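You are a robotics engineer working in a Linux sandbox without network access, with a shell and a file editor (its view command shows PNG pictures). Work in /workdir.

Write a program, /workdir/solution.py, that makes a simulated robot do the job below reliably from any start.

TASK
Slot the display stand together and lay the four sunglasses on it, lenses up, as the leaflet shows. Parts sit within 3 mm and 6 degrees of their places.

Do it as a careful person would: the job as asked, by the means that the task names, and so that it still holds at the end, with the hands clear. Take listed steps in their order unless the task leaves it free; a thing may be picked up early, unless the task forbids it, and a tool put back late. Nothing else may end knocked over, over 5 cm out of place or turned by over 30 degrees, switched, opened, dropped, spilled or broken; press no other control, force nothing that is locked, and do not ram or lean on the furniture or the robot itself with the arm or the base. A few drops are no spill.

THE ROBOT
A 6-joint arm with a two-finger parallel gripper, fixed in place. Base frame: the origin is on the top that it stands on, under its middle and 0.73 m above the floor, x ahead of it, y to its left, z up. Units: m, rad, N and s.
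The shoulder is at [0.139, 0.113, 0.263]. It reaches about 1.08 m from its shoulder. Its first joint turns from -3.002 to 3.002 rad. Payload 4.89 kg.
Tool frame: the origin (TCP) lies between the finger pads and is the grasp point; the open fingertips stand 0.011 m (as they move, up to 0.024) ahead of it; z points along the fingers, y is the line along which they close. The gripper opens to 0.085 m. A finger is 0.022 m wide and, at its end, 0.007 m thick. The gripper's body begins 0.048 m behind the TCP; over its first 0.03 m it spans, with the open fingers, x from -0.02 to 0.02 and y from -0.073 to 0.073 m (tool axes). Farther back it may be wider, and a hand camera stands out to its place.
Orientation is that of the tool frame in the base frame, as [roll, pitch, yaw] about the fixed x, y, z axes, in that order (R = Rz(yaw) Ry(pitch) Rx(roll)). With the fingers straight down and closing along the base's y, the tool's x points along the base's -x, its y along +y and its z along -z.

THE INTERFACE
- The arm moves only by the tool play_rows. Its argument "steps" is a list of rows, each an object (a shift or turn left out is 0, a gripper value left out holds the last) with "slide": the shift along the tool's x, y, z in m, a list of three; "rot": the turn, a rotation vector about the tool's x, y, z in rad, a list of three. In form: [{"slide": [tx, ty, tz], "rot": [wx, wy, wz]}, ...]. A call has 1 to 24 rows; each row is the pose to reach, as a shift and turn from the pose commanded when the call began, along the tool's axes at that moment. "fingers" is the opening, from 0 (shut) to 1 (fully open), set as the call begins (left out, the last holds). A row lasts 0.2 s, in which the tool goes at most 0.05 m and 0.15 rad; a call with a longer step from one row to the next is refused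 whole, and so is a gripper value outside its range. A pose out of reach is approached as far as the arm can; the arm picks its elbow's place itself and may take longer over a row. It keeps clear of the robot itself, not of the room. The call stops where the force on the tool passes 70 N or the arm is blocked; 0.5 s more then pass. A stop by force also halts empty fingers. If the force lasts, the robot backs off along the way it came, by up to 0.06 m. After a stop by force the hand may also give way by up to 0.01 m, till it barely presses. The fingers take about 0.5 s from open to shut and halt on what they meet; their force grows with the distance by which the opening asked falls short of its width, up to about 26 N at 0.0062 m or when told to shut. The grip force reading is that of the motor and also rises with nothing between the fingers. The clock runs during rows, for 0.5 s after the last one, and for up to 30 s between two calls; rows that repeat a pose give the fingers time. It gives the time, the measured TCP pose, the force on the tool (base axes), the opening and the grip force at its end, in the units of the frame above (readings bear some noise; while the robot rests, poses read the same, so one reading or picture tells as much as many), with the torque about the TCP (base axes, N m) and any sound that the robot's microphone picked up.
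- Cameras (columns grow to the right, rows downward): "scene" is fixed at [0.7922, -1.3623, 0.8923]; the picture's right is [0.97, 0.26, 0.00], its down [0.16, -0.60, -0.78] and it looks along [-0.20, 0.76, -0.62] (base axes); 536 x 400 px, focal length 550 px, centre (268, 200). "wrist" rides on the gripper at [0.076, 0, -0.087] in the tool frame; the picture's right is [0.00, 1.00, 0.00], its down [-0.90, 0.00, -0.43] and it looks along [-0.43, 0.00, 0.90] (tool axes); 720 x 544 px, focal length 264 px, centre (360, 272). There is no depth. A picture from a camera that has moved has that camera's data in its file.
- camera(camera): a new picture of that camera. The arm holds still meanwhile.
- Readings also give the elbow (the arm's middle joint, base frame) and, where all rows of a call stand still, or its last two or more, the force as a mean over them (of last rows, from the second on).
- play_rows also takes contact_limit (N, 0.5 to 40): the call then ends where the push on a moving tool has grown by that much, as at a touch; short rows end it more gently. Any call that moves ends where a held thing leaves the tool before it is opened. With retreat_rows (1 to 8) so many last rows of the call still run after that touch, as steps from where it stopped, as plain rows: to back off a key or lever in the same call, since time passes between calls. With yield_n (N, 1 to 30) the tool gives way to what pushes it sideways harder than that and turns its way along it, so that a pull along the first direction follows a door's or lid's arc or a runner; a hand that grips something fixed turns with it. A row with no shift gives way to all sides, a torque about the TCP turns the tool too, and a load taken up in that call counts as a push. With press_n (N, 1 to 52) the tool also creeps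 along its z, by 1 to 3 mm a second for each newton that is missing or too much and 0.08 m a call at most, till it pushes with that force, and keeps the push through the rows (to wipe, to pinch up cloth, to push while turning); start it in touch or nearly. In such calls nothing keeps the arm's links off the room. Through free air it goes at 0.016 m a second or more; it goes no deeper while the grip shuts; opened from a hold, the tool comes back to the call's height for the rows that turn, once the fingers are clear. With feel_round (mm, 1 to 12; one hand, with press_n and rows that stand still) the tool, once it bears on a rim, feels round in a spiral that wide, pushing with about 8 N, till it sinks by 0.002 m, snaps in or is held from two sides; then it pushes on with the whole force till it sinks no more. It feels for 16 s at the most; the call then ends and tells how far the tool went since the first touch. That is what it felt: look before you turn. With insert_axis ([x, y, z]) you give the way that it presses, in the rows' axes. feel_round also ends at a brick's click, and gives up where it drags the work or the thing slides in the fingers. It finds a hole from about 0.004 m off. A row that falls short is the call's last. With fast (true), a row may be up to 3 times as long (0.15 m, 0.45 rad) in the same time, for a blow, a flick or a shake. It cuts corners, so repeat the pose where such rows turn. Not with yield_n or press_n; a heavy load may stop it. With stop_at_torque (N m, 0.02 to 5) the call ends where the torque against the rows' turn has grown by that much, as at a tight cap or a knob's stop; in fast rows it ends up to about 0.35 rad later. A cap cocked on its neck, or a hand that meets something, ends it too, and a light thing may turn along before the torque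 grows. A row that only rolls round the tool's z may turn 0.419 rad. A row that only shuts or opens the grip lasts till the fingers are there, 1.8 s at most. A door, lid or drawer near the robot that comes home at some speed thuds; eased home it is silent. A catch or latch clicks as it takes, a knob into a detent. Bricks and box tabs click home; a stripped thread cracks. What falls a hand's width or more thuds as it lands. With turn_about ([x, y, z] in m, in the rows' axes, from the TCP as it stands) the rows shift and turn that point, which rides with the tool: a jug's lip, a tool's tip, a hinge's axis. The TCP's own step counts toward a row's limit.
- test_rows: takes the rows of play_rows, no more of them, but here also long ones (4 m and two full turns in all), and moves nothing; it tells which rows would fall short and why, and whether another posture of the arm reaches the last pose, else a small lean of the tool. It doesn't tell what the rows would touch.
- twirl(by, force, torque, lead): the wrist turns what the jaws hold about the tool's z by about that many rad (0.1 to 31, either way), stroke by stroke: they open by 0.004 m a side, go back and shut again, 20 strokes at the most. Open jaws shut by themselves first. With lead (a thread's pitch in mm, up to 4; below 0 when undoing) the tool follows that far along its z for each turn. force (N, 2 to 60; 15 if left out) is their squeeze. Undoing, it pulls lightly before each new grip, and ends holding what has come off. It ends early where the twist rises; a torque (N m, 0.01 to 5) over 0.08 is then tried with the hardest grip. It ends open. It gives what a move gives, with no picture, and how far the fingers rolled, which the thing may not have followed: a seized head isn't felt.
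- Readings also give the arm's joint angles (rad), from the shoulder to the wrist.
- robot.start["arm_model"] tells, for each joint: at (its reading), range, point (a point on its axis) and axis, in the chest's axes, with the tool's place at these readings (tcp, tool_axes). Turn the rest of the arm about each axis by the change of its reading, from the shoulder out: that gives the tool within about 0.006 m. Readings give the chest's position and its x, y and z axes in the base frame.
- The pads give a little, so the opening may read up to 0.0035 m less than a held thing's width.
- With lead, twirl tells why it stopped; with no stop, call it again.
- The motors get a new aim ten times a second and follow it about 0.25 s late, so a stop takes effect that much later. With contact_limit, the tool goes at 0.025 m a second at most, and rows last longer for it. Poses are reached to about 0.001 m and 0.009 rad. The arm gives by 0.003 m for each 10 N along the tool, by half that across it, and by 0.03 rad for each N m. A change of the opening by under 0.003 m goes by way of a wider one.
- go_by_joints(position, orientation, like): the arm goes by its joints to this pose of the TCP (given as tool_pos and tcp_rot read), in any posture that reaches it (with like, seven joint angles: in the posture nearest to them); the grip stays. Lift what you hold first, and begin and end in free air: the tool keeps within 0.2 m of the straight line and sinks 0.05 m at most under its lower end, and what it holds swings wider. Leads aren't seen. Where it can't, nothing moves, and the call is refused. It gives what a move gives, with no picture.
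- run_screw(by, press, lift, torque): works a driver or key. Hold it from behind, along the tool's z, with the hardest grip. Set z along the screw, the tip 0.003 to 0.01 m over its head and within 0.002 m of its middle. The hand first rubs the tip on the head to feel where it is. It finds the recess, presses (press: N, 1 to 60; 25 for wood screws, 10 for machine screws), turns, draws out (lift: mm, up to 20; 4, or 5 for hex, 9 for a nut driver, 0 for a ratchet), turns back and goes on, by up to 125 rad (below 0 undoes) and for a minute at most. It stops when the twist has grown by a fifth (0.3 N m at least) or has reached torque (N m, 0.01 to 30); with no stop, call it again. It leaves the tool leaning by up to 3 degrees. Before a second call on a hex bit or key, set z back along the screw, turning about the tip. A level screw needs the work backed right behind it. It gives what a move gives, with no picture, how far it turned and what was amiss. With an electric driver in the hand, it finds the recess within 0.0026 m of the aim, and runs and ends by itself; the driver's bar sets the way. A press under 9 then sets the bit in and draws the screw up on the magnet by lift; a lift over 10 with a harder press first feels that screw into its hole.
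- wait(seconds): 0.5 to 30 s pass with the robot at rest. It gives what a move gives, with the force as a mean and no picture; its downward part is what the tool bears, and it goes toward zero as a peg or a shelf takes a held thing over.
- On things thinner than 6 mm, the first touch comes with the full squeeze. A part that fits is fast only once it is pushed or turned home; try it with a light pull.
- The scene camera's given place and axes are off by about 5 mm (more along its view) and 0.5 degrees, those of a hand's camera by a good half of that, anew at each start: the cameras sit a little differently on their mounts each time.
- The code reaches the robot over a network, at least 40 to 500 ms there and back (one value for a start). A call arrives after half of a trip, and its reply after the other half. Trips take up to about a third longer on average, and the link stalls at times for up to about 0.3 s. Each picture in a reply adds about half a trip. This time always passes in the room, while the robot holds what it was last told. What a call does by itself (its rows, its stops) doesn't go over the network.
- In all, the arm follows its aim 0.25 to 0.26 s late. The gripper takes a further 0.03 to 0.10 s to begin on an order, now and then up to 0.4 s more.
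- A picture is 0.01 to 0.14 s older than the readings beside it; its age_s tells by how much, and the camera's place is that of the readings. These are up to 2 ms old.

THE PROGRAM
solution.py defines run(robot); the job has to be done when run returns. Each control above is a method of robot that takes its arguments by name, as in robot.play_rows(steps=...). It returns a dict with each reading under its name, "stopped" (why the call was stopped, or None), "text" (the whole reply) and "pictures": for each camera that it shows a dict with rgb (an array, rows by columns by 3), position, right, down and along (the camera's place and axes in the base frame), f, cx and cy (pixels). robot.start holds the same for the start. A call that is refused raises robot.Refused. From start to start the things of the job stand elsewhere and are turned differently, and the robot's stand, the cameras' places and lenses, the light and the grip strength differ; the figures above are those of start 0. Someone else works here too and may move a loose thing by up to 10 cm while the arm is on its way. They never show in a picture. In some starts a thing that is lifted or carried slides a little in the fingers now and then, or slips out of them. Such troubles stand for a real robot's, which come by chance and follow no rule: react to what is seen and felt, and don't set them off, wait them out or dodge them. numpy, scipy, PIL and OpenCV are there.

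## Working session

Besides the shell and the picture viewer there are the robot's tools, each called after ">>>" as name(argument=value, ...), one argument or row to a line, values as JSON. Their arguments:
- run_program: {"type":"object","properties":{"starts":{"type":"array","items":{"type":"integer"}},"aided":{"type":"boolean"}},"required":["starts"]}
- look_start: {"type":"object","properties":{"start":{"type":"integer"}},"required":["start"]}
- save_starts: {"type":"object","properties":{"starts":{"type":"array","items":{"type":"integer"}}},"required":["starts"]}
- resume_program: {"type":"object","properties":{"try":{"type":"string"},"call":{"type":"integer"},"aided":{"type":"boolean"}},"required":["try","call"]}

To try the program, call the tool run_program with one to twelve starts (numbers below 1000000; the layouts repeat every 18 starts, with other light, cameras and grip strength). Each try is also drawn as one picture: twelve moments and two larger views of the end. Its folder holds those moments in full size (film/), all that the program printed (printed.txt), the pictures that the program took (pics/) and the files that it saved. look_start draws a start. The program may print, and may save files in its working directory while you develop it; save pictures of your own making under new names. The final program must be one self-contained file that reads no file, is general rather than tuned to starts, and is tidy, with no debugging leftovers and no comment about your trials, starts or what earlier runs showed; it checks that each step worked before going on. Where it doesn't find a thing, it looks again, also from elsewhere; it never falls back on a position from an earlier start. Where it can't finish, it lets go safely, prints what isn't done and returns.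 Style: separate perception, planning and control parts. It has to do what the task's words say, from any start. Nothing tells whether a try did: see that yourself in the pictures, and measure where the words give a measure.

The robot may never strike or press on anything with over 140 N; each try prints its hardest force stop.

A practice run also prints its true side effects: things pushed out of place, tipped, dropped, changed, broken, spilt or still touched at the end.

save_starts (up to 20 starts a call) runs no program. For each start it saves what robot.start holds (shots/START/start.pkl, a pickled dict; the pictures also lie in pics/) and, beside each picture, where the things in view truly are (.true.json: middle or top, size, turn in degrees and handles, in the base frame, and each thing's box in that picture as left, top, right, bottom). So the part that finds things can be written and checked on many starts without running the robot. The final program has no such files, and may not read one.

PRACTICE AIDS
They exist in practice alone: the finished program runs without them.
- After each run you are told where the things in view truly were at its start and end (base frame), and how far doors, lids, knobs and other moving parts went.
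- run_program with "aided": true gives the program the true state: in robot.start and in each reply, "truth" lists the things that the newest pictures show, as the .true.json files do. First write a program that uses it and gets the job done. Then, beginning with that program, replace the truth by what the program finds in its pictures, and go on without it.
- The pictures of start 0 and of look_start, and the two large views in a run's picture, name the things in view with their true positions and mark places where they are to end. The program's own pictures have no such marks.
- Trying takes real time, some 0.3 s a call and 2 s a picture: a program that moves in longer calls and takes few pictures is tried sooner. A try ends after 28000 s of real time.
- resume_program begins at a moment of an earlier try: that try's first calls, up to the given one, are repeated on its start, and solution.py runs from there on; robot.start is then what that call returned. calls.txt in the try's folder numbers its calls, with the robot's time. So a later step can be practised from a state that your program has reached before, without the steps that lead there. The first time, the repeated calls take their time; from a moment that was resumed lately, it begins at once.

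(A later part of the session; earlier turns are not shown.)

```bash
cd /workdir/tmp; cat src/e_control.py | sed -n 300,570p; cat src/z_dev.py
```

```text
            raise Setback(f'there is no way to lay the {load.kind.name} down')
        self.tried.append(tool)
        self.travel(raised(tool, 30))
        if not arm.move(raised(tool, -25), 1.2, 1.2, contact_limit=1.5):
            raise Setback(f'the {load.kind.name} does not meet the table')
        self.let_go()
        bench.loose.append(Item(load.kind, pose, astray=True))

    def fetch(self, seat):
        """Gets a part into the fingers in such a way that it can go into its seat."""
        for _ in range(8):
            load = self.arm.load
            if not load:
                item = self.bench.fitted.get(seat) or self.find_part(seat)
                grasp = self.choose_grasp(item, seat)
                if grasp:
                    self.take(item, grasp)
                else:
                    self.push_clear(item, seat)
            elif load.grasp.final and load.trusted and load.tries < 2:
                load.tries += 1
                return
            else:
                self.lay_over(seat)
        raise Setback(f'no good hold on the {seat.kind.name} was found')

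    # Putting it in

    def line_up(self, seat, aside):
        """Brings the held part over its seat, shifted aside, and measures both; gives the picture."""
        arm, bench, load = self.arm, self.bench, self.arm.load
        self.travel(load.tool_for(above_seat(seat.kind, bench.target(seat) @ aside, 20)))
        view = arm.look()
        load.hold = bench.measure_held(load.kind, load.hold, view)
        held = load.kind.shape.bodies_at(view.tool @ load.hold)
        bench.follow_stand([view], held)
        if seat.kind not in GLASSES:
            bench.follow_supports(seat, [view], held)
        arm.creep([load.tool_for(above_seat(seat.kind, bench.target(seat) @ aside, 18))])
        return view

    def touch_off(self, seat):
        """Lines the held part up, feeling on the way how far it has slid down in the fingers, which shows badly."""
        arm, bench, load = self.arm, self.bench, self.arm.load
        aside, height = flat_spot(seat)
        view = self.line_up(seat, aside)
        spot = bench.target(seat) @ aside
        if not self.lower(spot, height - 15, 1.2):
            raise Setback(f'the {load.kind.name} does not meet the stand where it should')
        slide = self.foot_offset(spot)[2] - height
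        load.hold = inv(arm.pose) @ raised(arm.pose @ load.hold, -slide)
        if abs(slide) > 1:
            load.hold = bench.measure_held(load.kind, load.hold, view)
        arm.creep([raised(arm.aim, 4), load.tool_for(above_seat(seat.kind, bench.target(seat), 5))])

    def foot(self):
        """Where the point of the held part is that goes in first."""
        return carry(self.arm.pose @ self.arm.load.hold, foot_of(self.arm.load.kind))

    def foot_offset(self, target):
        return carry(inv(target), self.foot()) - foot_of(self.arm.load.kind)

    def tool_with_foot_at(self, point, facing):
        tool = facing.copy()
        tool[:3, 3] = point + self.arm.pose[:3, 3] - self.foot()
        return tool

    def lower(self, target, until, limit, offset=(0, 0), lift=0.0, facing=None):
        """Moves the held part to an offset from its target, then down to a height; tells whether it met something."""
        arm = self.arm
        facing = arm.aim if facing is None else facing
        home = carry(target, foot_of(arm.load.kind) + (*offset, 0))
        height = self.foot()[2] - home[2] + lift
        arm.creep([self.tool_with_foot_at(home + (0, 0, height), facing)])
        rows = [self.tool_with_foot_at(home + (0, 0, h), facing) for h in np.arange(until, height, 0.8)[::-1]]
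        return bool(rows) and arm.creep(rows, limit)

    def sink(self, target, until, enough, axes=(1, 1), wobble=0.0):
        """Lowers the held part towards a height over its target; unless it gets low enough, tries beside that.

        A part that enters two slots is also turned a little from try to try, by about the wobble.
        """
        kind, facing, lowest, misses = self.arm.load.kind, self.arm.aim, np.inf, []
        while len(misses) < 25:
            count = len(misses)
            turned = frame(yaw=wobble * np.log1p(count) * np.sin(4.3 * count)) @ facing
            limit = PECK_FORCE.get(kind, 1.2) + 0.04 * count
            stopped = self.lower(target, until, limit, next_probe(misses, axes), 1.5 * (count > 0), turned)
            *offset, height = self.foot_offset(target)
            if not stopped or height < enough:
                return
            misses = [np.array(offset)] + misses * int(height > lowest - 3)
            lowest = min(lowest, height)
        raise Setback(f'the {kind.name} does not go in')

    def twist_in(self, target):
        """Sets a post on its hole and twists it to and fro, which lets its bevelled foot slide in."""
        arm, facing, misses = self.arm, self.arm.aim, []
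        while len(misses) < 12:
            if not self.lower(target, 8, 1.5, next_probe(misses, (1, 1), 1.1), 1.5 * bool(misses), facing):
                return
            touch = self.foot()[2]
            for _ in range(3):
                before = self.foot()[2]
                arm.press([arm.aim @ frame(yaw=0.05 * side) for side in (1, 1, -1, -1, 1, 1, -1, -1, 0, 0)], 4)
                if self.foot()[2] < touch - 2.5 or self.foot_offset(target)[2] < 9:
                    return
                if self.foot()[2] > max(before, touch - 0.4) - 0.15:
                    break
            misses.append(self.foot_offset(target)[:2])
        raise Setback('the post does not go in')

    def feel_groove_end(self, target):
        """Slides the cheek's back corner to the end of its groove; gives the target as felt.

        A stop well short of where the end was seen may be friction, and is tried once more.
        """
        arm = self.arm
        for _ in range(2):
            ways = np.arange(0.6, max(self.foot_offset(target)[0], 0) + 5, 0.6)
            if not arm.creep([frame(*-way * target[:3, 0]) @ arm.aim for way in ways], 2.2):
                raise Setback('the cheek has not found its groove')
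            along, across, _ = self.foot_offset(target)
            if along < 1.2:
                break
        return target @ frame(along + 0.4, across)

    def press_home(self, target):
        """Levels the held part and presses it down."""
        arm, load = self.arm, self.arm.load
        level = load.tool_for(raised(target, 1.5))
        for way in straight(arm.aim, level, 2, 2, 2), []:
            arm.creep(way + [raised((way or [arm.aim])[-1], -h) for h in np.arange(0.8, 5, 0.8)], 5)
            height = (inv(target) @ arm.pose @ load.hold)[2, 3]
            if height < 1:
                break
        if height > 3.5:
            raise Setback(f'the {load.kind.name} does not go all the way in')

    def slot_in(self, seat):
        self.touch_off(seat)
        target = self.bench.target(seat)
        if seat.kind is CHEEK:
            self.sink(target @ frame(4), 10, 11.5, (0, 1))
            target = self.feel_groove_end(target)
            self.lower(target, 1.5, 5)
        elif seat.kind is POST:
            self.twist_in(target)
            target = target @ frame(*self.foot_offset(target)[:2])
            self.lower(target, 2, 5)
        else:
            self.sink(target, 2.5, 4, wobble=0.006)
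            target = self.bench.upright_target(seat)
        self.press_home(target)

    def let_go(self, back=APPROACH):
        """Opens the fingers and draws them back; gives the part as it was left."""
        arm, load = self.arm, self.arm.load
        item = Item(load.kind, arm.pose @ load.hold)
        arm.load = None
        arm.set_fingers(load.grasp.release + max(arm.opening - load.grasp.width, 0))
        arm.move(along_fingers(arm.aim, -back), 25, 2)
        return item

    def push_board_home(self, seat):
        """Pushes a board along the tabs by its end. As it drops over them, the fingers pass above it."""
        arm, opening = self.arm, 24
        start = self.bench.target(seat) @ frame(89, 0, 5.5 + finger_reach(opening)) @ DOWN
        arm.move(raised(start @ frame(-BOARD_OVERHANG - 5), 20), opening=opening)
        arm.move(start @ frame(-BOARD_OVERHANG - 5), 10, settle=True)
        arm.creep([start @ frame(way) for way in np.r_[-BOARD_OVERHANG - 3:-4:2, -4:7:0.8]], 2)
        arm.move(raised(arm.aim @ frame(-3), 45), 25, 2)

    def put(self, seat):
        """Puts the held part into its seat and lets go."""
        if seat.kind is BOARD:
            self.line_up(seat, frame(BOARD_OVERHANG))
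            self.sink(self.bench.target(seat) @ frame(BOARD_OVERHANG, 0, 6), -4, 5, (0, 1))
            self.bench.fitted[seat] = self.let_go(25)
            self.push_board_home(seat)
        elif seat.kind in GLASSES:
            self.line_up(seat, frame())
            self.sink(self.bench.target(seat), -4, 5, (0, 1))
            self.bench.fitted[seat] = self.let_go()
        else:
            self.slot_in(seat)
            self.bench.fitted[seat] = self.let_go()

    # Checking and mending

    def check(self, seat):
        """Tells whether a part sits in its seat, looking a second time before it says no."""
        bench, views = self.bench, []
        for tool in inspection_poses(bench, seat):
            views.append(self.look_from(tool))
            bench.follow_stand(views, but=bench.fitted[seat])
            if bench.measure_placed(seat, views):
                return True
        if not bench.fitted[seat].seen:
            del bench.fitted[seat]
        return False

    def rub_board_home(self, seat):
        """Moves a board that lies on its tabs about under the fingertips until it drops over them."""
        arm, bench, opening = self.arm, self.bench, 10
        board, target = bench.fitted[seat].pose, bench.target(seat)
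        tips = frame(z=3 + finger_reach(opening)) @ DOWN
        self.travel(raised(level_with(board, board) @ tips, 12), opening)
        arm.creep([raised(arm.aim, -h) for h in np.arange(0.8, 20, 0.8)], 3)
        middle = at_height(target @ tips, arm.aim[2, 3] - 0.5)
        spiral = [middle @ frame(0.2 * turn * np.cos(turn), 0.15 * turn * np.sin(turn))
                  for turn in np.arange(0, 13, 0.6)]
        arm.creep(straight(arm.aim, middle, 1, 1, 1) + spiral)
        arm.move(raised(arm.aim, 40), 25, 2)

    def work_on(self, seat):
        """Does what is still needed for a seat: brings its part, or mends how that sits."""
        item = self.bench.fitted.get(seat)
        if item and seat.kind is BOARD:
            self.rub_board_home(seat)
            return
        self.fetch(seat)
        self.put(seat)

    def fit(self, seat):
        """Gets a part into its seat; tells whether that worked."""
        lost, self.tried = False, []
        for attempt in range(12):
            try:
                if lost:
                    self.back_off()
                    self.look_around()
                if not ((lost or not attempt) and seat in self.bench.fitted):
                    self.work_on(seat)
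                if self.check(seat):
                    return True
                print(f'{seat.name}: does not sit right yet')
                lost = seat not in self.bench.fitted
            except Setback as setback:
                print(f'{seat.name}: {setback}')
                lost = True
            self.setbacks += lost
        return False

    def back_off(self):
        self.arm.move(within_reach(raised(self.arm.aim, 40)), 10, 2)

    def put_aside(self):
        """Lowers what is held onto the table beyond the kit, as it hangs."""
        arm = self.arm
        self.travel(frame(*(450, self.bench.points()[:, 1].max() + 150) - arm.aim[:2, 3]) @ at_height(arm.aim, 200))
        arm.move(at_height(arm.aim, 20), 5, contact_limit=1.5)
        self.let_go()

    def withdraw(self):
        """Lays down what is still held, and lifts the hand clear."""
        for attempt in range(3):
            try:
                if self.arm.load and attempt:
                    self.put_aside()
                elif self.arm.load:
                    self.lay_over(next(seat for seat in SEATS if seat.kind is self.arm.load.kind))
                self.travel(looking_down(500, -400, 350))
                return
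            except Setback as setback:
                print(f'withdrawing: {setback}')


# ---------------- dev ----------------
import pickle, time, traceback
np.set_printoptions(precision=1, suppress=True, linewidth=170)
LOG = []; MOVES = []; STATE = {'calls': 0}
def p6(T): t = twist_of(T); return np.r_[t[:3], t[3:] * 1000]
class Spy:
    def __init__(s, robot): s.r = robot; s.start = robot.start; s.Refused = robot.Refused
    def __getattr__(s, name):
        def call(**kw):
            o = getattr(s.r, name)(**kw); STATE['calls'] += 1; STATE['reply'] = o
            if name == 'camera':
                p = o['pictures'][kw['camera']]
                w = STATE.get('worker')
                LOG.append(dict(call=STATE['calls'], pic={k: v for k, v in p.items() if k != 'rgb'}, truth=o.get('truth'), state=snapshot(w)))
            else:
                STATE['clock'] = o.get('clock')
                if name == 'play_rows': MOVES.append((STATE['calls'], len(kw['steps']), {k: v for k, v in kw.items() if k != 'steps'}, o['tool_pos'], o['tcp_rot'], o['force'], o['gripper_width'], o['stopped']))
                extra = [l for l in o['text'].split('\n') if l.split(':')[0] not in ('clock','tool_pos','tcp_rot','force','ft_torque','gripper_width','grasp_force','joint angles','elbow','chest position','chest axes',"joints allow a turn about the tool's z of",'mean force') and 'as much as was asked; the commanded pose now lies' not in l and 'hardest press' not in l]
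                if extra and name == 'play_rows': print('    !', STATE['calls'], extra)
                if name == 'test_rows' and 'fall short' in o['text']:
                    w = STATE['worker']; last = w.arm.aim @ motion(np.r_[1000 * np.array(kw['steps'][-1]['slide']), kw['steps'][-1]['rot']])
                    print('    test', STATE['calls'], len(kw['steps']), last[:3, 3], 100 * last[:3, 2], 100 * last[:3, 0], round(wrist_angle(last), 2), o['text'][:400].replace('\n', '|'))
            return o
        return call
def snapshot(w):
    if w is None: return None
    b, a = w.bench, w.arm
    return dict(correction=a.camera.correction, cast=a.camera.cast, opening=a.opening, aim=a.aim, pose=a.pose, base=b.base and b.base.pose,
                fitted={s.name: i.pose for s, i in b.fitted.items()}, loose=[(i.kind.name, i.pose) for i in b.loose], astray=[i.astray for i in b.loose], holders=[(list(HOLDERS).index(i.kind), i.pose) for i in b.holders], layby=b.layby, leaflet=b.leaflet and b.leaflet.pose,
                load=a.load and (a.load.kind.name, a.load.hold, vars(a.load.grasp)))
def restore(w, s):
    K = {x.kind.name: x.kind for x in SEATS}; S = {x.name: x for x in SEATS}; b, a = w.bench, w.arm
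    a.camera.correction, a.camera.cast, a.aim = s['correction'], s['cast'], s['aim']
    b.base = None if s['base'] is None else Item(BASE, s['base']); b.fitted = {S[n]: Item(S[n].kind, p) for n, p in s['fitted'].items()}
    b.loose = [Item(K[n], p) for n, p in s['loose']]
    for i, flag in zip(b.loose, s.get('astray', [])): i.astray = flag
    b.holders = [Item(list(HOLDERS)[k], p) for k, p in s['holders']]; b.layby = s.get('layby'); b.leaflet = None if s.get('leaflet') is None else Item(LEAFLET, s['leaflet'])
    if s['load']:
        g = Grasp(np.eye(4), K[s['load'][0]].width, 0, 0); vars(g).update(s['load'][2]); a.load = Load(K[s['load'][0]], g, s['load'][1])
def wrap(owner, name, after=None, before=None):
    f = getattr(owner, name) if owner else globals()[name]
    def g(*a, **k):
        pre = before(*a, **k) if before else None
        STATE['depth'] = STATE.get('depth', 0) + (owner is None)
        try: r = f(*a, **k)
        finally: STATE['depth'] -= (owner is None)
        if after: after(r, pre, *a, **k)
        return r
    setattr(owner, name, g) if owner else globals().__setitem__(name, g)
def fs(f): return f'{f.support:.2f},{f.outline:.2f}*{f.tint:.2f}/{f.visible}'
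def after_refine(r, pre, shape, guess, *a, **k):
    if STATE['depth'] == 0: print('    refine', fs(r), p6(inv(guess) @ r.pose))
def after_search(r, pre, shape, guess, *a, **k):
    if STATE['depth'] == 0: print('    search', ' '.join(fs(f) for f in r[:5]), p6(inv(guess) @ r[0].pose) if r else '')
def after_length(r, pre, shape, guess, *a, **k): print('    length', fs(r), p6(inv(guess) @ r.pose))
wrap(None, 'refine_lengthwise', after_length)
def after_grasp(r, pre, w, item, seat):
    if r: print('    grasp', r.final, r.width, r.tool[:3, 3].round(), (100 * r.tool[:3, 2]).round(), 'cost', round(r.cost, 2), 'room', round(hand_gap(w.bench.points(item), item.pose @ r.tool, r.opening), 1), 'at', item.middle, 'tilt', round(tilt_of(item.pose @ r.tool), 2))
    else: print('    no grasp', item.middle)
def after_examine(r, pre, b, item, views): print('  examine', STATE['calls'], r, item.middle, item.pose[:3, 0] * 100, item.pose[:3, 2] * 100)
def before_examine(*a): STATE['depth'] = STATE.get('depth', 0) + 1
def after_examine2(r, pre, *a): STATE['depth'] -= 1; after_examine(r, pre, *a)
wrap(Bench, 'examine', after_examine2, before_examine)
def after_any(r, pre, *a): print("    anyway", [fs(f) for f in r[:3]], r[0].pose[:3, 3])
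wrap(None, 'search_any_way_up', after_any)
def after_layby(r, pre, b, v): print('    layby', p6(b.layby))
wrap(Bench, 'spot_layby', after_layby)
def after_lay(r, pre, w, seat): print('  laid', STATE['calls'], p6(inv(w.bench.layby) @ w.bench.loose[-1].pose), 'tool', p6(inv(w.bench.layby) @ w.arm.pose)[:3], 100 * w.arm.pose[:3, 2])
wrap(Worker, 'lay_over', after_lay)
def after_drag(r, pre, w, item, seat): print('  shoved', STATE['calls'], w.tried[-1][:3, 3], 100 * w.tried[-1][:3, 2], item.middle - pre, 'room', round(hand_gap(w.bench.points(item), w.tried[-1], 0), 1))
wrap(Worker, 'push_clear', after_drag, lambda w, item, seat: item.middle)
def after_leaflet(r, pre, b, v): print('  leaflet', b.leaflet and p6(b.leaflet.pose))
wrap(Bench, 'spot_leaflet', after_leaflet)
def after_out(r, pre, *a): print('    way out', r[:2, 3])
wrap(None, 'way_out', after_out)
wrap(Worker, 'choose_grasp', after_grasp)
wrap(None, 'refine', after_refine); wrap(None, 'search', after_search)
def before_fit(w, seat):
    print(f"== {seat.name} call {STATE['calls']} clock {STATE.get('clock')} cpu {time.process_time():.0f}")
    STATE.setdefault('marks', {}).setdefault(seat.name, (STATE['calls'], snapshot(w)))
wrap(Worker, 'fit', before=before_fit)
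def after_line(r, pre, w, seat, aside): STATE['target'] = w.bench.target(seat) @ (np.eye(4) if seat.kind.in_holder else aside)
wrap(Worker, 'line_up', after_line)
def after_touch(r, pre, w, seat): print('    hold', p6(w.arm.load.hold @ w.arm.load.grasp.tool))
wrap(Worker, 'touch_off', after_touch)
def after_creep(r, pre, arm, poses, limit=None):
    if 'target' not in STATE: return
    if limit and not arm.load: print('    push', STATE['calls'], int(r), p6(inv(STATE['target']) @ arm.pose @ DOWN), arm.force)
    if limit and arm.load:
        foot = frame(*foot_of(arm.load.kind))
        print('    peck', STATE['calls'], int(r), p6(inv(STATE['target'] @ foot) @ arm.pose @ arm.load.hold @ foot), arm.force)
wrap(Arm, 'creep', after_creep)
def after_press(r, pre, arm, poses, force):
    if arm.load and 'target' in STATE: foot = frame(*foot_of(arm.load.kind)); print('    twist', STATE['calls'], p6(inv(STATE['target'] @ foot) @ arm.pose @ arm.load.hold @ foot), arm.force)
wrap(Arm, 'press', after_press)
def after_fingers(r, pre, arm, opening): print('    fingers', round(opening, 1), round(arm.opening, 1), arm.force)
wrap(Arm, 'set_fingers', after_fingers)
def after_check(r, pre, w, seat): print('  placed', seat.name, r, p6(inv(w.bench.base.pose @ seat.place) @ w.bench.fitted[seat].pose) if seat in w.bench.fitted else None)
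wrap(Worker, 'check', after_check)
def after_init(r, pre, w, robot): STATE['worker'] = w
wrap(Worker, '__init__', after_init)
real_run = run
import builtins
OUT = []
def print(*a): OUT.append(' '.join(str(x) for x in a) + ('' if str(a[0])[0] in ' =' else f' @{STATE["calls"]}'))
def run(robot):
    try: globals().get('experiment', real_run)(Spy(robot))
    except Setback as e: print('SETBACK', e)
    except Exception: print(traceback.format_exc()[-900:])
    pickle.dump(dict(log=LOG, moves=MOVES, marks=STATE.get('marks')), open('log.pkl', 'wb'))
    print('end calls', STATE['calls'], 'clock', STATE.get('clock'), 'cpu', round(time.process_time()))
    open('trace.txt', 'w').write('\n'.join(OUT) + '\n'); builtins.print('\n'.join([l for l in OUT[:-1] if l[0] not in ' =' or l.startswith('  placed') and 'False' in l][-5:] + OUT[-1:]))
```

```bash
cd /workdir/tmp; cat src/d_planning.py
```

```text
# ======================================================================================================================
# Planning
# ======================================================================================================================

DOWN = frame(pitch=np.pi)
SHOULDER, UPPER_ARM, FOREARM, ELBOW_ROOM = (60, 0, 263), 425, 392, 150
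WRIST_OFFSET, WRIST_SET, WRIST_LENGTH = 133, 100, 242
WRIST_NEAREST, WRIST_REACH, WRIST_ROOM = 280, 800, 70
APPROACH, BOARD_OVERHANG, PUSH_GAP = 45.0, 18.0, 3.0
LEVEL, TILT_COST = 1.7, 0.7
LEAD = {CHEEK: 0.04, RAIL: 0.03, SIGN: 0.022}


def looking_down(x, y, z, yaw=0.0):
    return frame(x, y, z, yaw=yaw) @ DOWN


def along_fingers(tool, length):
    return tool @ frame(z=length)


def wrist_place(tool):
    """Where the wrist is, seen from above and counted from the first joint. This and the next also take many poses."""
    return tool[..., :2, 3] - WRIST_LENGTH * tool[..., :2, 2] - SHOULDER[:2]


def bearing(tool):
    x, y = np.moveaxis(wrist_place(tool), -1, 0)
    return np.arctan2(y, x) - np.arcsin(WRIST_OFFSET / np.maximum(np.hypot(x, y), WRIST_OFFSET))


def sideways(tool, axis):
    """How far one of the tool's axes points to the left of the plane in which the arm bends."""
    return tool[..., 1, axis] * np.cos(bearing(tool)) - tool[..., 0, axis] * np.sin(bearing(tool))


def wrist_angle(tool):
    """How far the last joint is turned from the middle of its range, which is almost a full turn."""
    return np.arctan2(-sideways(tool, 0), sideways(tool, 1))


def forearm_end(tool):
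    """Where the forearm carries the wrist."""
    left = np.stack([-np.sin(bearing(tool)), np.cos(bearing(tool)), np.zeros_like(bearing(tool))], -1)
    second_axis = np.cross(left, tool[..., :3, 2])
    second_axis /= np.maximum(np.linalg.norm(second_axis, axis=-1, keepdims=True), 1e-9)
    return along_fingers(tool, -WRIST_LENGTH)[..., :3, 3] + WRIST_SET * second_axis - WRIST_OFFSET * left


def clear_of_wall(tool):
    """A pose, shifted away from the robot as far as keeps the elbow from swinging back into the wall."""
    for _ in range(100):
        x, y, z = forearm_end(tool) - SHOULDER
        stretch, angle = np.linalg.norm((x, y, z)), bearing(tool)
        bend = np.arccos(min((UPPER_ARM ** 2 + stretch ** 2 - FOREARM ** 2) / (2 * UPPER_ARM * stretch), 1))
        elbow = UPPER_ARM * np.cos(np.arctan2(z, np.hypot(x, y)) + bend)
        if elbow * np.cos(angle) - WRIST_OFFSET * max(np.sin(angle), 0) > -ELBOW_ROOM:
            break
        tool = nearer_the_robot(tool, -2)
    return tool


def crowding(bench, tool):
    """By how much the forearm comes too close to the leaflet."""
    if bench.leaflet is None:
        return np.zeros(tool.shape[:-2])
    (solid, place), = bench.leaflet.bodies
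    return (WRIST_ROOM + 8 - solid.gaps(carry(inv(place), forearm_end(tool)))).clip(0)


def tilt_of(tool):
    return np.arccos(np.clip(-tool[..., 2, 2], -1, 1))


def comfortable(tool, slack=0.0):
    """Whether a pose keeps the arm from being cramped or stretched, and the wrist off its stops and off the table.

    The slack, from 0 to 1, allows for a part that does not lie quite as planned.
    """
    before = along_fingers(tool, -APPROACH)
    return ((np.linalg.norm(wrist_place(before), axis=-1) > 320 - 12 * slack)
            & (np.linalg.norm(forearm_end(before) - SHOULDER, axis=-1) < WRIST_REACH + 12 * slack)
            & (forearm_end(tool)[..., 2] > WRIST_ROOM + 10 * (1 - slack)) & (tilt_of(tool) < LEVEL + 0.05 * slack)
            & (abs(sideways(tool, 2)) < 0.95 + 0.02 * slack) & (abs(wrist_angle(tool)) < 2.8 + 0.1 * slack))


def arm_angles(tool):
    """The arm's bearing, and the three turns of the wrist that then give the tool its orientation."""
    turned = frame(yaw=-bearing(tool)) @ tool @ DOWN
    return np.r_[bearing(tool), Rotation.from_matrix(turned[:3, :3]).as_euler('YXZ')]


def between(start, end, shares):
    """Poses on the straight way from start to end. On a longer way the tool turns as suits the wrist's joints."""
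    poses = np.tile(np.eye(4), (len(shares), 1, 1))
    turn = twist_of(inv(start) @ end) * (0, 0, 0, 1, 1, 1)
    if np.linalg.norm(turn) < 0.15 and distance(start, end) < 50:
        poses = start @ motion(np.outer(shares, turn))
    else:
        angles = arm_angles(start) + np.outer(shares, arm_angles(end) - arm_angles(start))
        turns = Rotation.from_euler('z', angles[:, :1]) * Rotation.from_euler('YXZ', angles[:, 1:])
        poses[:, :3, :3] = turns.as_matrix() @ DOWN[:3, :3]
    poses[:, :3, 3] = start[:3, 3] + np.outer(shares, (end - start)[:3, 3])
    return list(poses)


def straight(start, end, top=45.0, first=8.0, last=8.0):
    """Poses from start to end, one for each row, in steps that grow from first to top and shrink to last."""
    turns = Rotation.from_matrix(np.array(between(start, end, np.linspace(0, 1, 11)))[:, :3, :3])
    length = max(distance(start, end), 3300 * (turns[1:] * turns[:-1].inv()).magnitude().max(), 1e-3)
    marks = [0.0]
    while marks[-1] < length:
        marks.append(marks[-1] + min(top, first + 0.7 * marks[-1], last + 0.4 * (length - marks[-1])))
    return between(start, end, np.array(marks[1:]) / marks[-1])


def at_height(pose, height):
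    return raised(pose, height - pose[2, 3])


def safe_height(bench, start, end, outline, margin=15):
    """The lowest height at which the tool gets from start to end with an outline of points clear of everything."""
    swept = np.vstack([carry(at_height(pose, 0), outline) for pose in straight(start, end, 10, 10, 10)])
    return margin - Relief(bench.points(), margin, 20).clearances(swept).min()


def hand_gap(obstacles, tool, opening):
    """How close the hand comes to some points on its way along the fingers to a pose."""
    points = carry(inv(tool), obstacles)
    points = points[(abs(points[:, :2]) < (110, 85)).all(1) & (points[:, 2] < 45)]
    hand = hand_solid(opening)
    return min(hand.gap_to(points + (0, 0, back)) for back in (0, 15, 30, 50)) if len(points) else 20.0


def wrist_gap(obstacles, tool):
    """How close the wrist and the forearm's end come to some points."""
    axis = np.linspace(along_fingers(tool, -WRIST_LENGTH)[:3, 3], forearm_end(tool), 4)
    return np.linalg.norm(obstacles[:, None] - axis, axis=2).min() - WRIST_ROOM


def clears_table(bench, tools, grasp, margin=1.5):
    """Whether the hand, shut on a part or open round it, stays above the table or beyond its front edge."""
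    points = np.vstack([hand_points(grasp.opening), hand_points(grasp.width)])
    local = inv(frame(5000) if bench.layby is None else bench.layby) @ tools
    beyond, above = (local[..., axis, :3] @ points.T + local[..., axis, 3:] for axis in (0, 2))
    return ((beyond > margin) | (above > 0.6)).all(-1)


class Grasp:
    """The tool's pose in a part's frame, the width gripped, and the openings to go round it and to let it go.

    With a final grasp the part can go into its seat. The poorer a grasp is, the higher is its cost.
    """

    def __init__(self, tool, width, opening, release, final=True, cost=0.0):
        self.tool, self.width, self.opening, self.release = tool, width, width + opening, width + release
        self.final, self.cost = final, cost


def best_way_round(bench, item):
    """A part's pose, or for a reversible part the opposite one if that gives the hand room or suits the wrist."""
    kind, obstacles = item.kind, bench.points(but=item)

    def merit(pose):
        tool = pose @ kind.grip @ DOWN
        room = min(hand_gap(obstacles, tool, kind.width + 11), 5) - crowding(bench, tool) / 3
        return room if kind is BOARD else 0, -abs(wrist_angle(tool))

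    return max((item.pose @ turn for turn in kind.turns[:2]), key=merit)


def final_grasps(bench, seat):
    """Ways to hold a part for its seat. Those that lean along it serve where the arm cannot come straight down."""
    def across_lens(side, pitch, lean):
        beyond_rim = 5.5 + kind.width / 2 * np.sin(lean)
        grip = frame(*carry(GLASSES_AT_REST, np.array([33.3 * side, -0.3, 5])), pitch=pitch) @ frame(roll=-lean)
        tool = grip @ frame(z=finger_reach(kind.width) - beyond_rim, yaw=np.pi * (side < 0)) @ DOWN
        grasp = Grasp(tool, kind.width, 10, 4)
        grasp.cost = max(0.7 - hand_gap(stand, target @ tool, grasp.release), 0) + 0.3 * (side < 0)
        return grasp

    kind, target, stand = seat.kind, bench.target(seat), bench.points(but=bench.fitted.get(seat))
    pitches = 0, 0.12, -0.12, 0.24, -0.24, 0.36, -0.36, 0.48, -0.48
    if kind in GLASSES:
        leans = 0, 0.06, 0.12, 0.18, 0.24, 0.3, 0.32, 0.34, 0.36
        grasps = [across_lens(*way) for way in itertools.product((1, -1), pitches, leans)]
    else:
        grasps = [Grasp(raised(kind.grip, rise) @ frame(pitch=pitch) @ DOWN, kind.width, 11, 10, cost=rise / 20)
                  for pitch in pitches for rise in (0, 4)[:1 + (kind is BOARD)]]
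    return [grasp for grasp in grasps if grasp.cost < 4 and not crowding(bench, target @ grasp.tool)]


def pinch_spots(kind):
    """Frames whose y axis runs across a part where the fingers can hold it, each with the width there."""
    def along_y(width, *spots):
        return [(frame(*spot), width) for spot in spots]

    def along_z(width, *spots):
        return [(frame(*spot, roll=np.pi / 2), width) for spot in spots]

    if kind in GLASSES:
        spots = along_y(35, (33.3, -0.3, 5), (-33.3, -0.3, 5), (42, -0.3, -3.5), (-42, -0.3, -3.5))
        spots += along_z(4.5, (25, 11, 5.5), (-25, 11, 5.5))
        return [(GLASSES_AT_REST @ place, width) for place, width in spots] + along_y(6.5, (0, -9, 2))
    return {
        CHEEK: along_z(61.5, (TAB_X - STEP_DEPTH, 0, -22.25)) + along_z(39.5, (TAB_X, 0, -33.25))
        + along_y(6, (-26, 0, 10), (-100, 0, 32), (-117, 0, 0), (-26, 0, -42), (115, 0, -36)),
        RAIL: along_z(28, (64, 0, 0), (34, 0, 0), (0, 0, 0)) + along_y(6, (0, 0, 0), (64, 0, 0)),
        BOARD: along_y(50, (0, 0, 0), (30, 0, 0), (64, 0, 0)) + along_z(6, (66, 0, 0), (0, 14, 0)),
        POST: [(frame(z=z, yaw=yaw), 14) for z in (40, 0, -50) for yaw in (0, np.pi / 2)],
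        SIGN: along_y(4, (0, 0, 39), (80, 0, 39), (83, 0, 0), (45, 0, -39))
        + [(frame(87, 0, -53.3, yaw=np.pi / 2), 15.6)],
    }[kind]


def between_pads(kind, tool, width):
    """Whether a part has a face to offer to each pad."""
    x, y, z = carry(inv(tool), kind.points).T
    touched = y[(abs(x) < 11) & (abs(z - finger_reach(width) + 16) < 14) & (abs(y) > width / 2 - 1.5)]
    return min((touched > 0).sum(), (touched < 0).sum()) > (5 if kind in GLASSES else 1)


@functools.cache
def pinches(kind):
    """Ways to hold a part from any side, which serve to move it."""
    grasps, depths = [], (11, 6, 3.5) if kind in GLASSES else (11, 6, 1.8, 0.8)
    for (rank, (place, width)), side, depth, flip in itertools.product(
            enumerate(pinch_spots(kind)), np.radians(np.arange(0, 360, 15)), depths, (0, np.pi)):
        tool = place @ frame(pitch=side) @ frame(z=depth - finger_reach(width), yaw=flip)
        if between_pads(kind, tool, width) and hand_gap(kind.points, tool, width + 7) > 1:
            cost = 0.2 + 0.02 * rank - depth / 60 + 0.2 * abs(np.sin(2 * side))
            grasps.append(Grasp(tool, width, 7, 7, final=False, cost=cost))
    return grasps


def resting_faces(kind):
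    """Yields the ways in which a part can rest, centred on the table, each with the risk that it topples."""
    sides = [frame(**{axis: turn}) for axis in ('roll', 'pitch') for turn in (np.pi / 2, -np.pi / 2)]
    for number, face in enumerate([np.eye(4), squared(kind, HALF_TURNS['x'], 2), *sides]):
        points = carry(face, kind.points)
        slimness = np.ptp(points[:, 2]) / kind.size.min() - 1
        if slimness < 0.1 or number == 0:
            yield frame(*-points.mean(0)[:2], -points[:, 2].min()) @ face, slimness / 10


def tipped_ways(kind, face):
    """Yields poses from which a part that is let go settles on a face, each with its lowest point and a risk.

    Only the sunglasses, which have a right way up, need to be tipped.
    """
    yield face, np.zeros(3), 0
    points, tips = carry(face, kind.points), [(0.25, 0, 0), (0.5, 0, 0), (0, 0.3, 0), (0, 0.6, 0)]
    for turn, side in itertools.product(tips * (kind in GLASSES), (1, -1)):
        tip = motion(side * np.r_[0, 0, 0, turn])
        heights = carry(tip, points)[:, 2]
        lowest = points[heights < heights.min() + 0.5].mean(0)
        yield frame(*lowest * (1, 1, 0) - carry(tip, lowest)) @ tip @ face, lowest, 0.4 + 2 * max(turn)


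class Layovers:
    """How to get from any grasp on a part to a final one, by laying it down at the lay-by and taking it anew.

    It may stand upright there or lie flat. With the gripped end out over the table's edge, the hand can lie level.
    """

    def __init__(self, bench, kind, finals):
        self.bench, self.kind, self.grasps = bench, kind, finals + pinches(kind)
        self.rests, self.falls, releases = [], [], []
        for face, wobble in resting_faces(kind):
            releases += self._releases_onto(face, wobble)
        self.releases, self.outcomes, self.fall_of, self.risks = map(np.array, zip(*releases))
        self.rests = np.array(self.rests)
        taking = np.array([np.min([self._efforts(self.rests @ turn @ grasp.tool, grasp) for turn in kind.turns], 0)
                           for grasp in self.grasps])
        laying = np.array([np.min([self._laying(turn @ grasp.tool, grasp) for turn in kind.turns], 0)
                           for grasp in pinches(kind)])
        costs = np.array([grasp.cost for grasp in self.grasps])
        self.to_do = np.r_[np.zeros(len(finals)), np.full(len(laying), np.inf)]
        for _ in range(3):
            self.onward = 1 + self.risks + (taking + (costs + self.to_do)[:, None]).min(0)[self.outcomes]
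            self.to_do[len(finals):] = (laying + self.onward).min(1)

    def _releases_onto(self, face, wobble):
        """Adds the poses of rest on a face, and the points that the part sweeps as it settles in each way.

        Yields each pose in which to let go, with the numbers of its pose of rest and its way, and its risk.
        """
        places = [frame(-inside, yaw=yaw) for inside in (120, 35, 22, 15, 10) for yaw in np.arange(36) * np.pi / 18]
        on_temples = self.kind in GLASSES and face[2, 2] > 0
        for way, lowest, risk in tipped_ways(self.kind, face):
            for number, place in enumerate(places, len(self.rests)):
                inside = -place[0, 3]
                if carry(place, lowest)[0] < -8 and inside > 30 * (risk > 0 or on_temples) + 100 * (wobble > 0.5):
                    yield self.bench.layby @ place @ way, number, len(self.falls), risk + wobble + (16 / inside) ** 2
            fall = motion(np.outer(np.linspace(0, 1, 6 if risk else 1), twist_of(inv(way) @ face)))
            self.falls.append(np.vstack([carry(pose, thinned(self.kind.points, 150)) for pose in fall]))
        self.rests += [self.bench.layby @ place @ face for place in places]

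    def _laying(self, tool, grasp):
        """The effort of each way to lay the part down, given the tool's pose in the part's frame.

        The hand has to be out of the way as the part settles. A thin edge may lie on a fingertip till that draws back.
        """
        hand = inv(along_fingers(tool, -14 * (grasp.width < 5)))
        free = np.array([hand_solid(grasp.release).gap_to(carry(hand, fall)) > -1.5 for fall in self.falls])
        return np.where(free[self.fall_of], self._efforts(self.releases @ tool, grasp), np.inf)

    def _efforts(self, tools, grasp):
        possible = comfortable(tools)
        possible[possible] = clears_table(self.bench, tools[possible], grasp, 4)
        return np.where(possible, TILT_COST * tilt_of(tools) + abs(wrist_angle(tools)) / 50, np.inf)

    def places_for(self, load):
        """Yields the tool's pose at which to let the held part go and the pose that this then takes, the best first."""
        tools, obstacles = load.tool_for(self.releases), self.bench.points()
        costs = self._laying(inv(load.hold), load.grasp) + self.onward
        for k in np.argsort(costs)[:np.isfinite(costs).sum()]:
            rest = self.rests[self.outcomes[k]]
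            if min(hand_gap(obstacles, tools[k], load.grasp.release), wrist_gap(obstacles, tools[k]) + 15,
                   part_gap(load, rest, obstacles)) > 15:
                yield tools[k], rest


def by_cost(bench, poses, grasps, to_do, most_tilt):
    """The pairs of one of a part's poses and a grasp that the arm may manage, the cheapest first."""
    tools = np.array(poses)[:, None] @ np.array([grasp.tool for grasp in grasps])
    costs = TILT_COST * tilt_of(tools) + [grasp.cost for grasp in grasps] + to_do
    possible = (np.isfinite(costs) & (crowding(bench, tools) == 0) & (tilt_of(tools) < most_tilt)
                & ((tilt_of(tools) < 0.7) | comfortable(tools, 1)))
    return [(poses[i], grasps[k]) for i, k in sorted(zip(*np.nonzero(possible)), key=lambda pair: costs[pair])]


def ways_to_take(bench, item, grasps, to_do=0.0):
    """Yields the part's pose and a grasp for which the hand has room, the cheapest first."""
    kind, obstacles = item.kind, bench.points(but=item)
    poses = [item.pose @ turn for turn in kind.turns] if item.astray else [item.pose]
    in_the_open = bench.layby is not None and distance(item.pose, bench.layby) < 200
    for pose, grasp in by_cost(bench, poses, grasps, to_do, np.pi if in_the_open else 1.1):
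        tool = pose @ grasp.tool
        made_for_it = grasp.final and not item.astray and kind not in GLASSES
        if made_for_it and kind.in_holder or (
                clears_table(bench, tool, grasp) and (tilt_of(tool) < 0.7 or wrist_gap(obstacles, tool) > 0)
                and hand_gap(obstacles, tool, grasp.opening) > (-1 if made_for_it else 0.6)):
            yield pose, grasp


def slides(bench, item):
    """Yields the poses to which a part can be slid along or across itself, the nearest first."""
    obstacles = bench.points(but=item)
    angles = heading(item.lengthwise) + np.r_[np.add.outer((0, np.pi), (0, 0.05, -0.05)).ravel(), np.pi / 2, -np.pi / 2]
    yield item.pose
    for way in range(5, 330, 5):
        poses = {angle: frame(way * np.cos(angle), way * np.sin(angle)) @ item.pose for angle in angles}
        angles = [angle for angle, pose in poses.items() if part_gap(item, pose, obstacles) > -1.5]
        yield from (poses[angle] for angle in angles)


def way_out(bench, item, grasp):
    """The shift that gets a gripped part and the hand from under whatever overhangs them."""
    def room_at(pose):
        return min(part_gap(item, pose, obstacles), hand_gap(obstacles, pose @ grasp.tool, grasp.width))

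    def rises(pose, margin):
        return all(room_at(raised(pose, height)) > min(height / 8 - 2, margin) for height in range(4, 130, 4))

    obstacles = bench.points(but=item)
    obstacles = obstacles[(obstacles[:, 2] > item.points[:, 2].min()) & (abs(obstacles - item.middle) < 300).all(1)]
    near = itertools.takewhile(lambda pose: distance(pose, item.pose) < 32, slides(bench, item))
    free = itertools.chain((pose for pose in near if rises(pose, 2)),
                           (pose for pose in slides(bench, item) if rises(pose, -1.5)))
    return next(free, item.pose) @ inv(item.pose)


def course_of(shift):
    return round(np.arctan2(shift[1, 3], shift[0, 3]), 3)


def shifts_into_the_open(bench, item, layovers):
    """The shortest shift on each course after which a part can be gripped; last one that only gets it to lie flat.

    A part that leans on something may go on leaning as it slides, or come to lie flat.
    """
    def grips_on(pose):
        options = by_cost(bench, [pose @ turn for turn in kind.turns], layovers.grasps, layovers.to_do, 0.5)
        tools = ((turned @ grasp.tool, grasp) for turned, grasp in options)
        return [(tool, grasp) for tool, grasp in tools if clears_table(bench, tool, grasp)][:40]

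    def in_the_open(shift, pose, grips):
        return part_gap(item, shift @ pose, obstacles) > -1.5 and any(
            hand_gap(obstacles, shift @ tool, grasp.opening + 4) > 0.6 and not crowding(bench, shift @ tool)
            for tool, grasp in grips)

    kind, obstacles, shifts = item.kind, bench.points(but=item), {}
    face = item.pose[:3, kind.size.argmin()]
    downhill = face[:2] * np.sign(face[2])
    slope = np.linalg.norm(downhill)
    flat = squared(kind, item.pose, kind.size.argmin())
    flat = raised(flat, max(item.points[:, 2].min(), 0) - carry(flat, kind.points)[:, 2].min())
    outcomes = [(pose, grips_on(pose)) for pose in [item.pose] + [flat] * int(slope > 0.14)]
    for slid in itertools.islice(slides(bench, item), 1, None):
        shift = slid @ inv(item.pose)
        middle = carry(shift, item.middle)
        if (course_of(shift) not in shifts and np.linalg.norm(middle[:2]) > 380
                and carry(inv(bench.layby), middle)[0] < -20 and any(in_the_open(shift, *way) for way in outcomes)):
            shifts[course_of(shift)] = shift
    return [*shifts.values(), *([frame(*20 * downhill / slope)] if slope > 0.1 else [])]


def pushes(bench, item, layovers):
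    """Yields a pose of the shut fingers behind a part and a shift by which to push it, those with most room first."""
    def behind(course, lean, depth, aside, turn):
        points = carry(inv(course), item.points)
        lane = points[abs(points[:, 1] - aside) < 8]
        low = max(lane[lane[:, 0] < lane[:, 0].min() + 4, 2].max() - depth, 1.2)
        back = lane[lane[:, 2] > low, 0].min(initial=0) - PUSH_GAP
        tool = frame(0, 0, 0, *lean) @ looking_down(0, 0, finger_reach(0), turn * np.pi / 2)
        tips = carry(tool, corners(box(22, 15, (finger_reach(0) - 4, finger_reach(0)))))
        return course @ frame(back - tips[:, 0].max(), aside, low - tips[:, 2].min()) @ tool

    def free(tool, room):
        return (np.linalg.norm(wrist_place(tool)) > WRIST_NEAREST and not crowding(bench, tool)
                and hand_gap(obstacles, tool, 0) > room)

    obstacles = bench.points(but=item)
    leans = (0, 0), (0.2, 0), (-0.2, 0), (0, 0.2), (0, -0.2), (0.4, 0), (-0.4, 0), (0, -0.4)
    for room, shift in itertools.product((4, 0.8), shifts_into_the_open(bench, item, layovers)):
        for way in itertools.product(leans, (10, 6, 4, 2), (0, 3, -3, 6, -6, 9, -9), range(4)):
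            tool = behind(frame(*item.middle[:2], yaw=course_of(shift)), *way)
            if (abs(wrist_angle(tool)) < 2.4 and free(tool, room)
                    and all(free(pose, room) for pose in straight(tool, shift @ tool, 20, 20, 20))):
                yield tool, shift


def nearer_the_robot(pose, way):
    return frame(*-way * pose[:2, 3] / np.linalg.norm(pose[:2, 3])) @ pose


def within_reach(tool):
    """A pose that looks down, shifted towards the robot or away from it as far as the arm needs."""
    height = tool[2, 3]
    farthest = np.hypot(np.sqrt(WRIST_REACH ** 2 - (height - 20) ** 2) + WRIST_SET, WRIST_OFFSET)
    too_far = max(np.linalg.norm(wrist_place(tool)) - farthest, 0)
    too_near = max((320 if height > 150 else 360) - np.linalg.norm(tool[:2, 3]), 0)
    return nearer_the_robot(tool, too_far - too_near)


def viewpoint(bench, item):
    """A pose from which to look at a loose part. Upright plates are seen from the side that faces the stand."""
    grip = item.pose @ item.kind.grip
    aside = 55 * np.sign((inv(grip) @ bench.base.pose)[1, 3]) * (item.kind in (CHEEK, RAIL, SIGN))
    return looking_down(*carry(grip, np.array([0, aside, 70])), heading(grip))


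def viewpoints_round(item):
    """Two poses from which to look at a part that is astray."""
    level, length = item.lengthwise, item.kind.size.max()
    level = level @ frame(yaw=np.pi * (np.cos(heading(level) - bearing(level @ DOWN)) < 0))
    return [level @ frame(0.25 * length, side * 0.3 * length, 0.75 * length) @ DOWN for side in (1, -1)]


def next_probe(misses, axes, window=0.5):
    """The offset along the free axes at which a part is most likely to go in, given those at which it did not."""
    grid = np.array(list(itertools.product(np.linspace(-6, 6, 41), repeat=2))) * axes
    odds = np.exp(-(grid ** 2).sum(1) / 8)
    for miss in misses:
        odds *= 1 - 0.8 * np.exp(-((grid - miss * axes / window) ** 4).sum(1))
    return window * grid[odds.argmax()]


def foot_of(kind):
    """The point of a part that is aimed at its seat."""
    low = kind.points.min(0)
    return np.array([low[0] if kind is CHEEK else 0, 0, low[2]])


def above_seat(kind, target, gap):
    """A part's pose before it goes into its seat. One end leads, so that it finds one slot after the other."""
    foot = frame(*foot_of(kind))
    return raised(target, kind.joint_depth + gap) @ foot @ frame(pitch=-LEAD.get(kind, 0.0)) @ inv(foot)


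def flat_spot(seat):
    """A shift from a seat at which its part meets a flat face, and the height of its foot when it does."""
    along, across = {CHEEK: (4, 8), RAIL: (12, -10), POST: (0, 8), SIGN: (9, -4.7)}[seat.kind]
    lever = seat.supports[0].place[1, 3] + along + 3 if seat.supports else 0
    return frame(along, across), seat.kind.joint_depth + LEAD.get(seat.kind, 0.0) * lever


def inspection_poses(bench, seat):
    """Poses from which the camera sees a fitted part aslant, so that its height shows."""
    x, y, z = seat.place[:3, 3]
    if seat.kind is CHEEK:
        poses = looking_down(20, 1.9 * y, 140), looking_down(30, 1.9 * y - 30, 170, -np.pi / 2)
    elif seat.kind is POST:
        poses = looking_down(x, y, 215, -np.pi / 2), looking_down(x + 10, 1.3 * y, 225)
    else:
        poses = looking_down(x + 60, -45, z + 75, -np.pi / 2), looking_down(x + 30, 0, z + 95)
    return [bench.base.pose @ pose for pose in poses]
```

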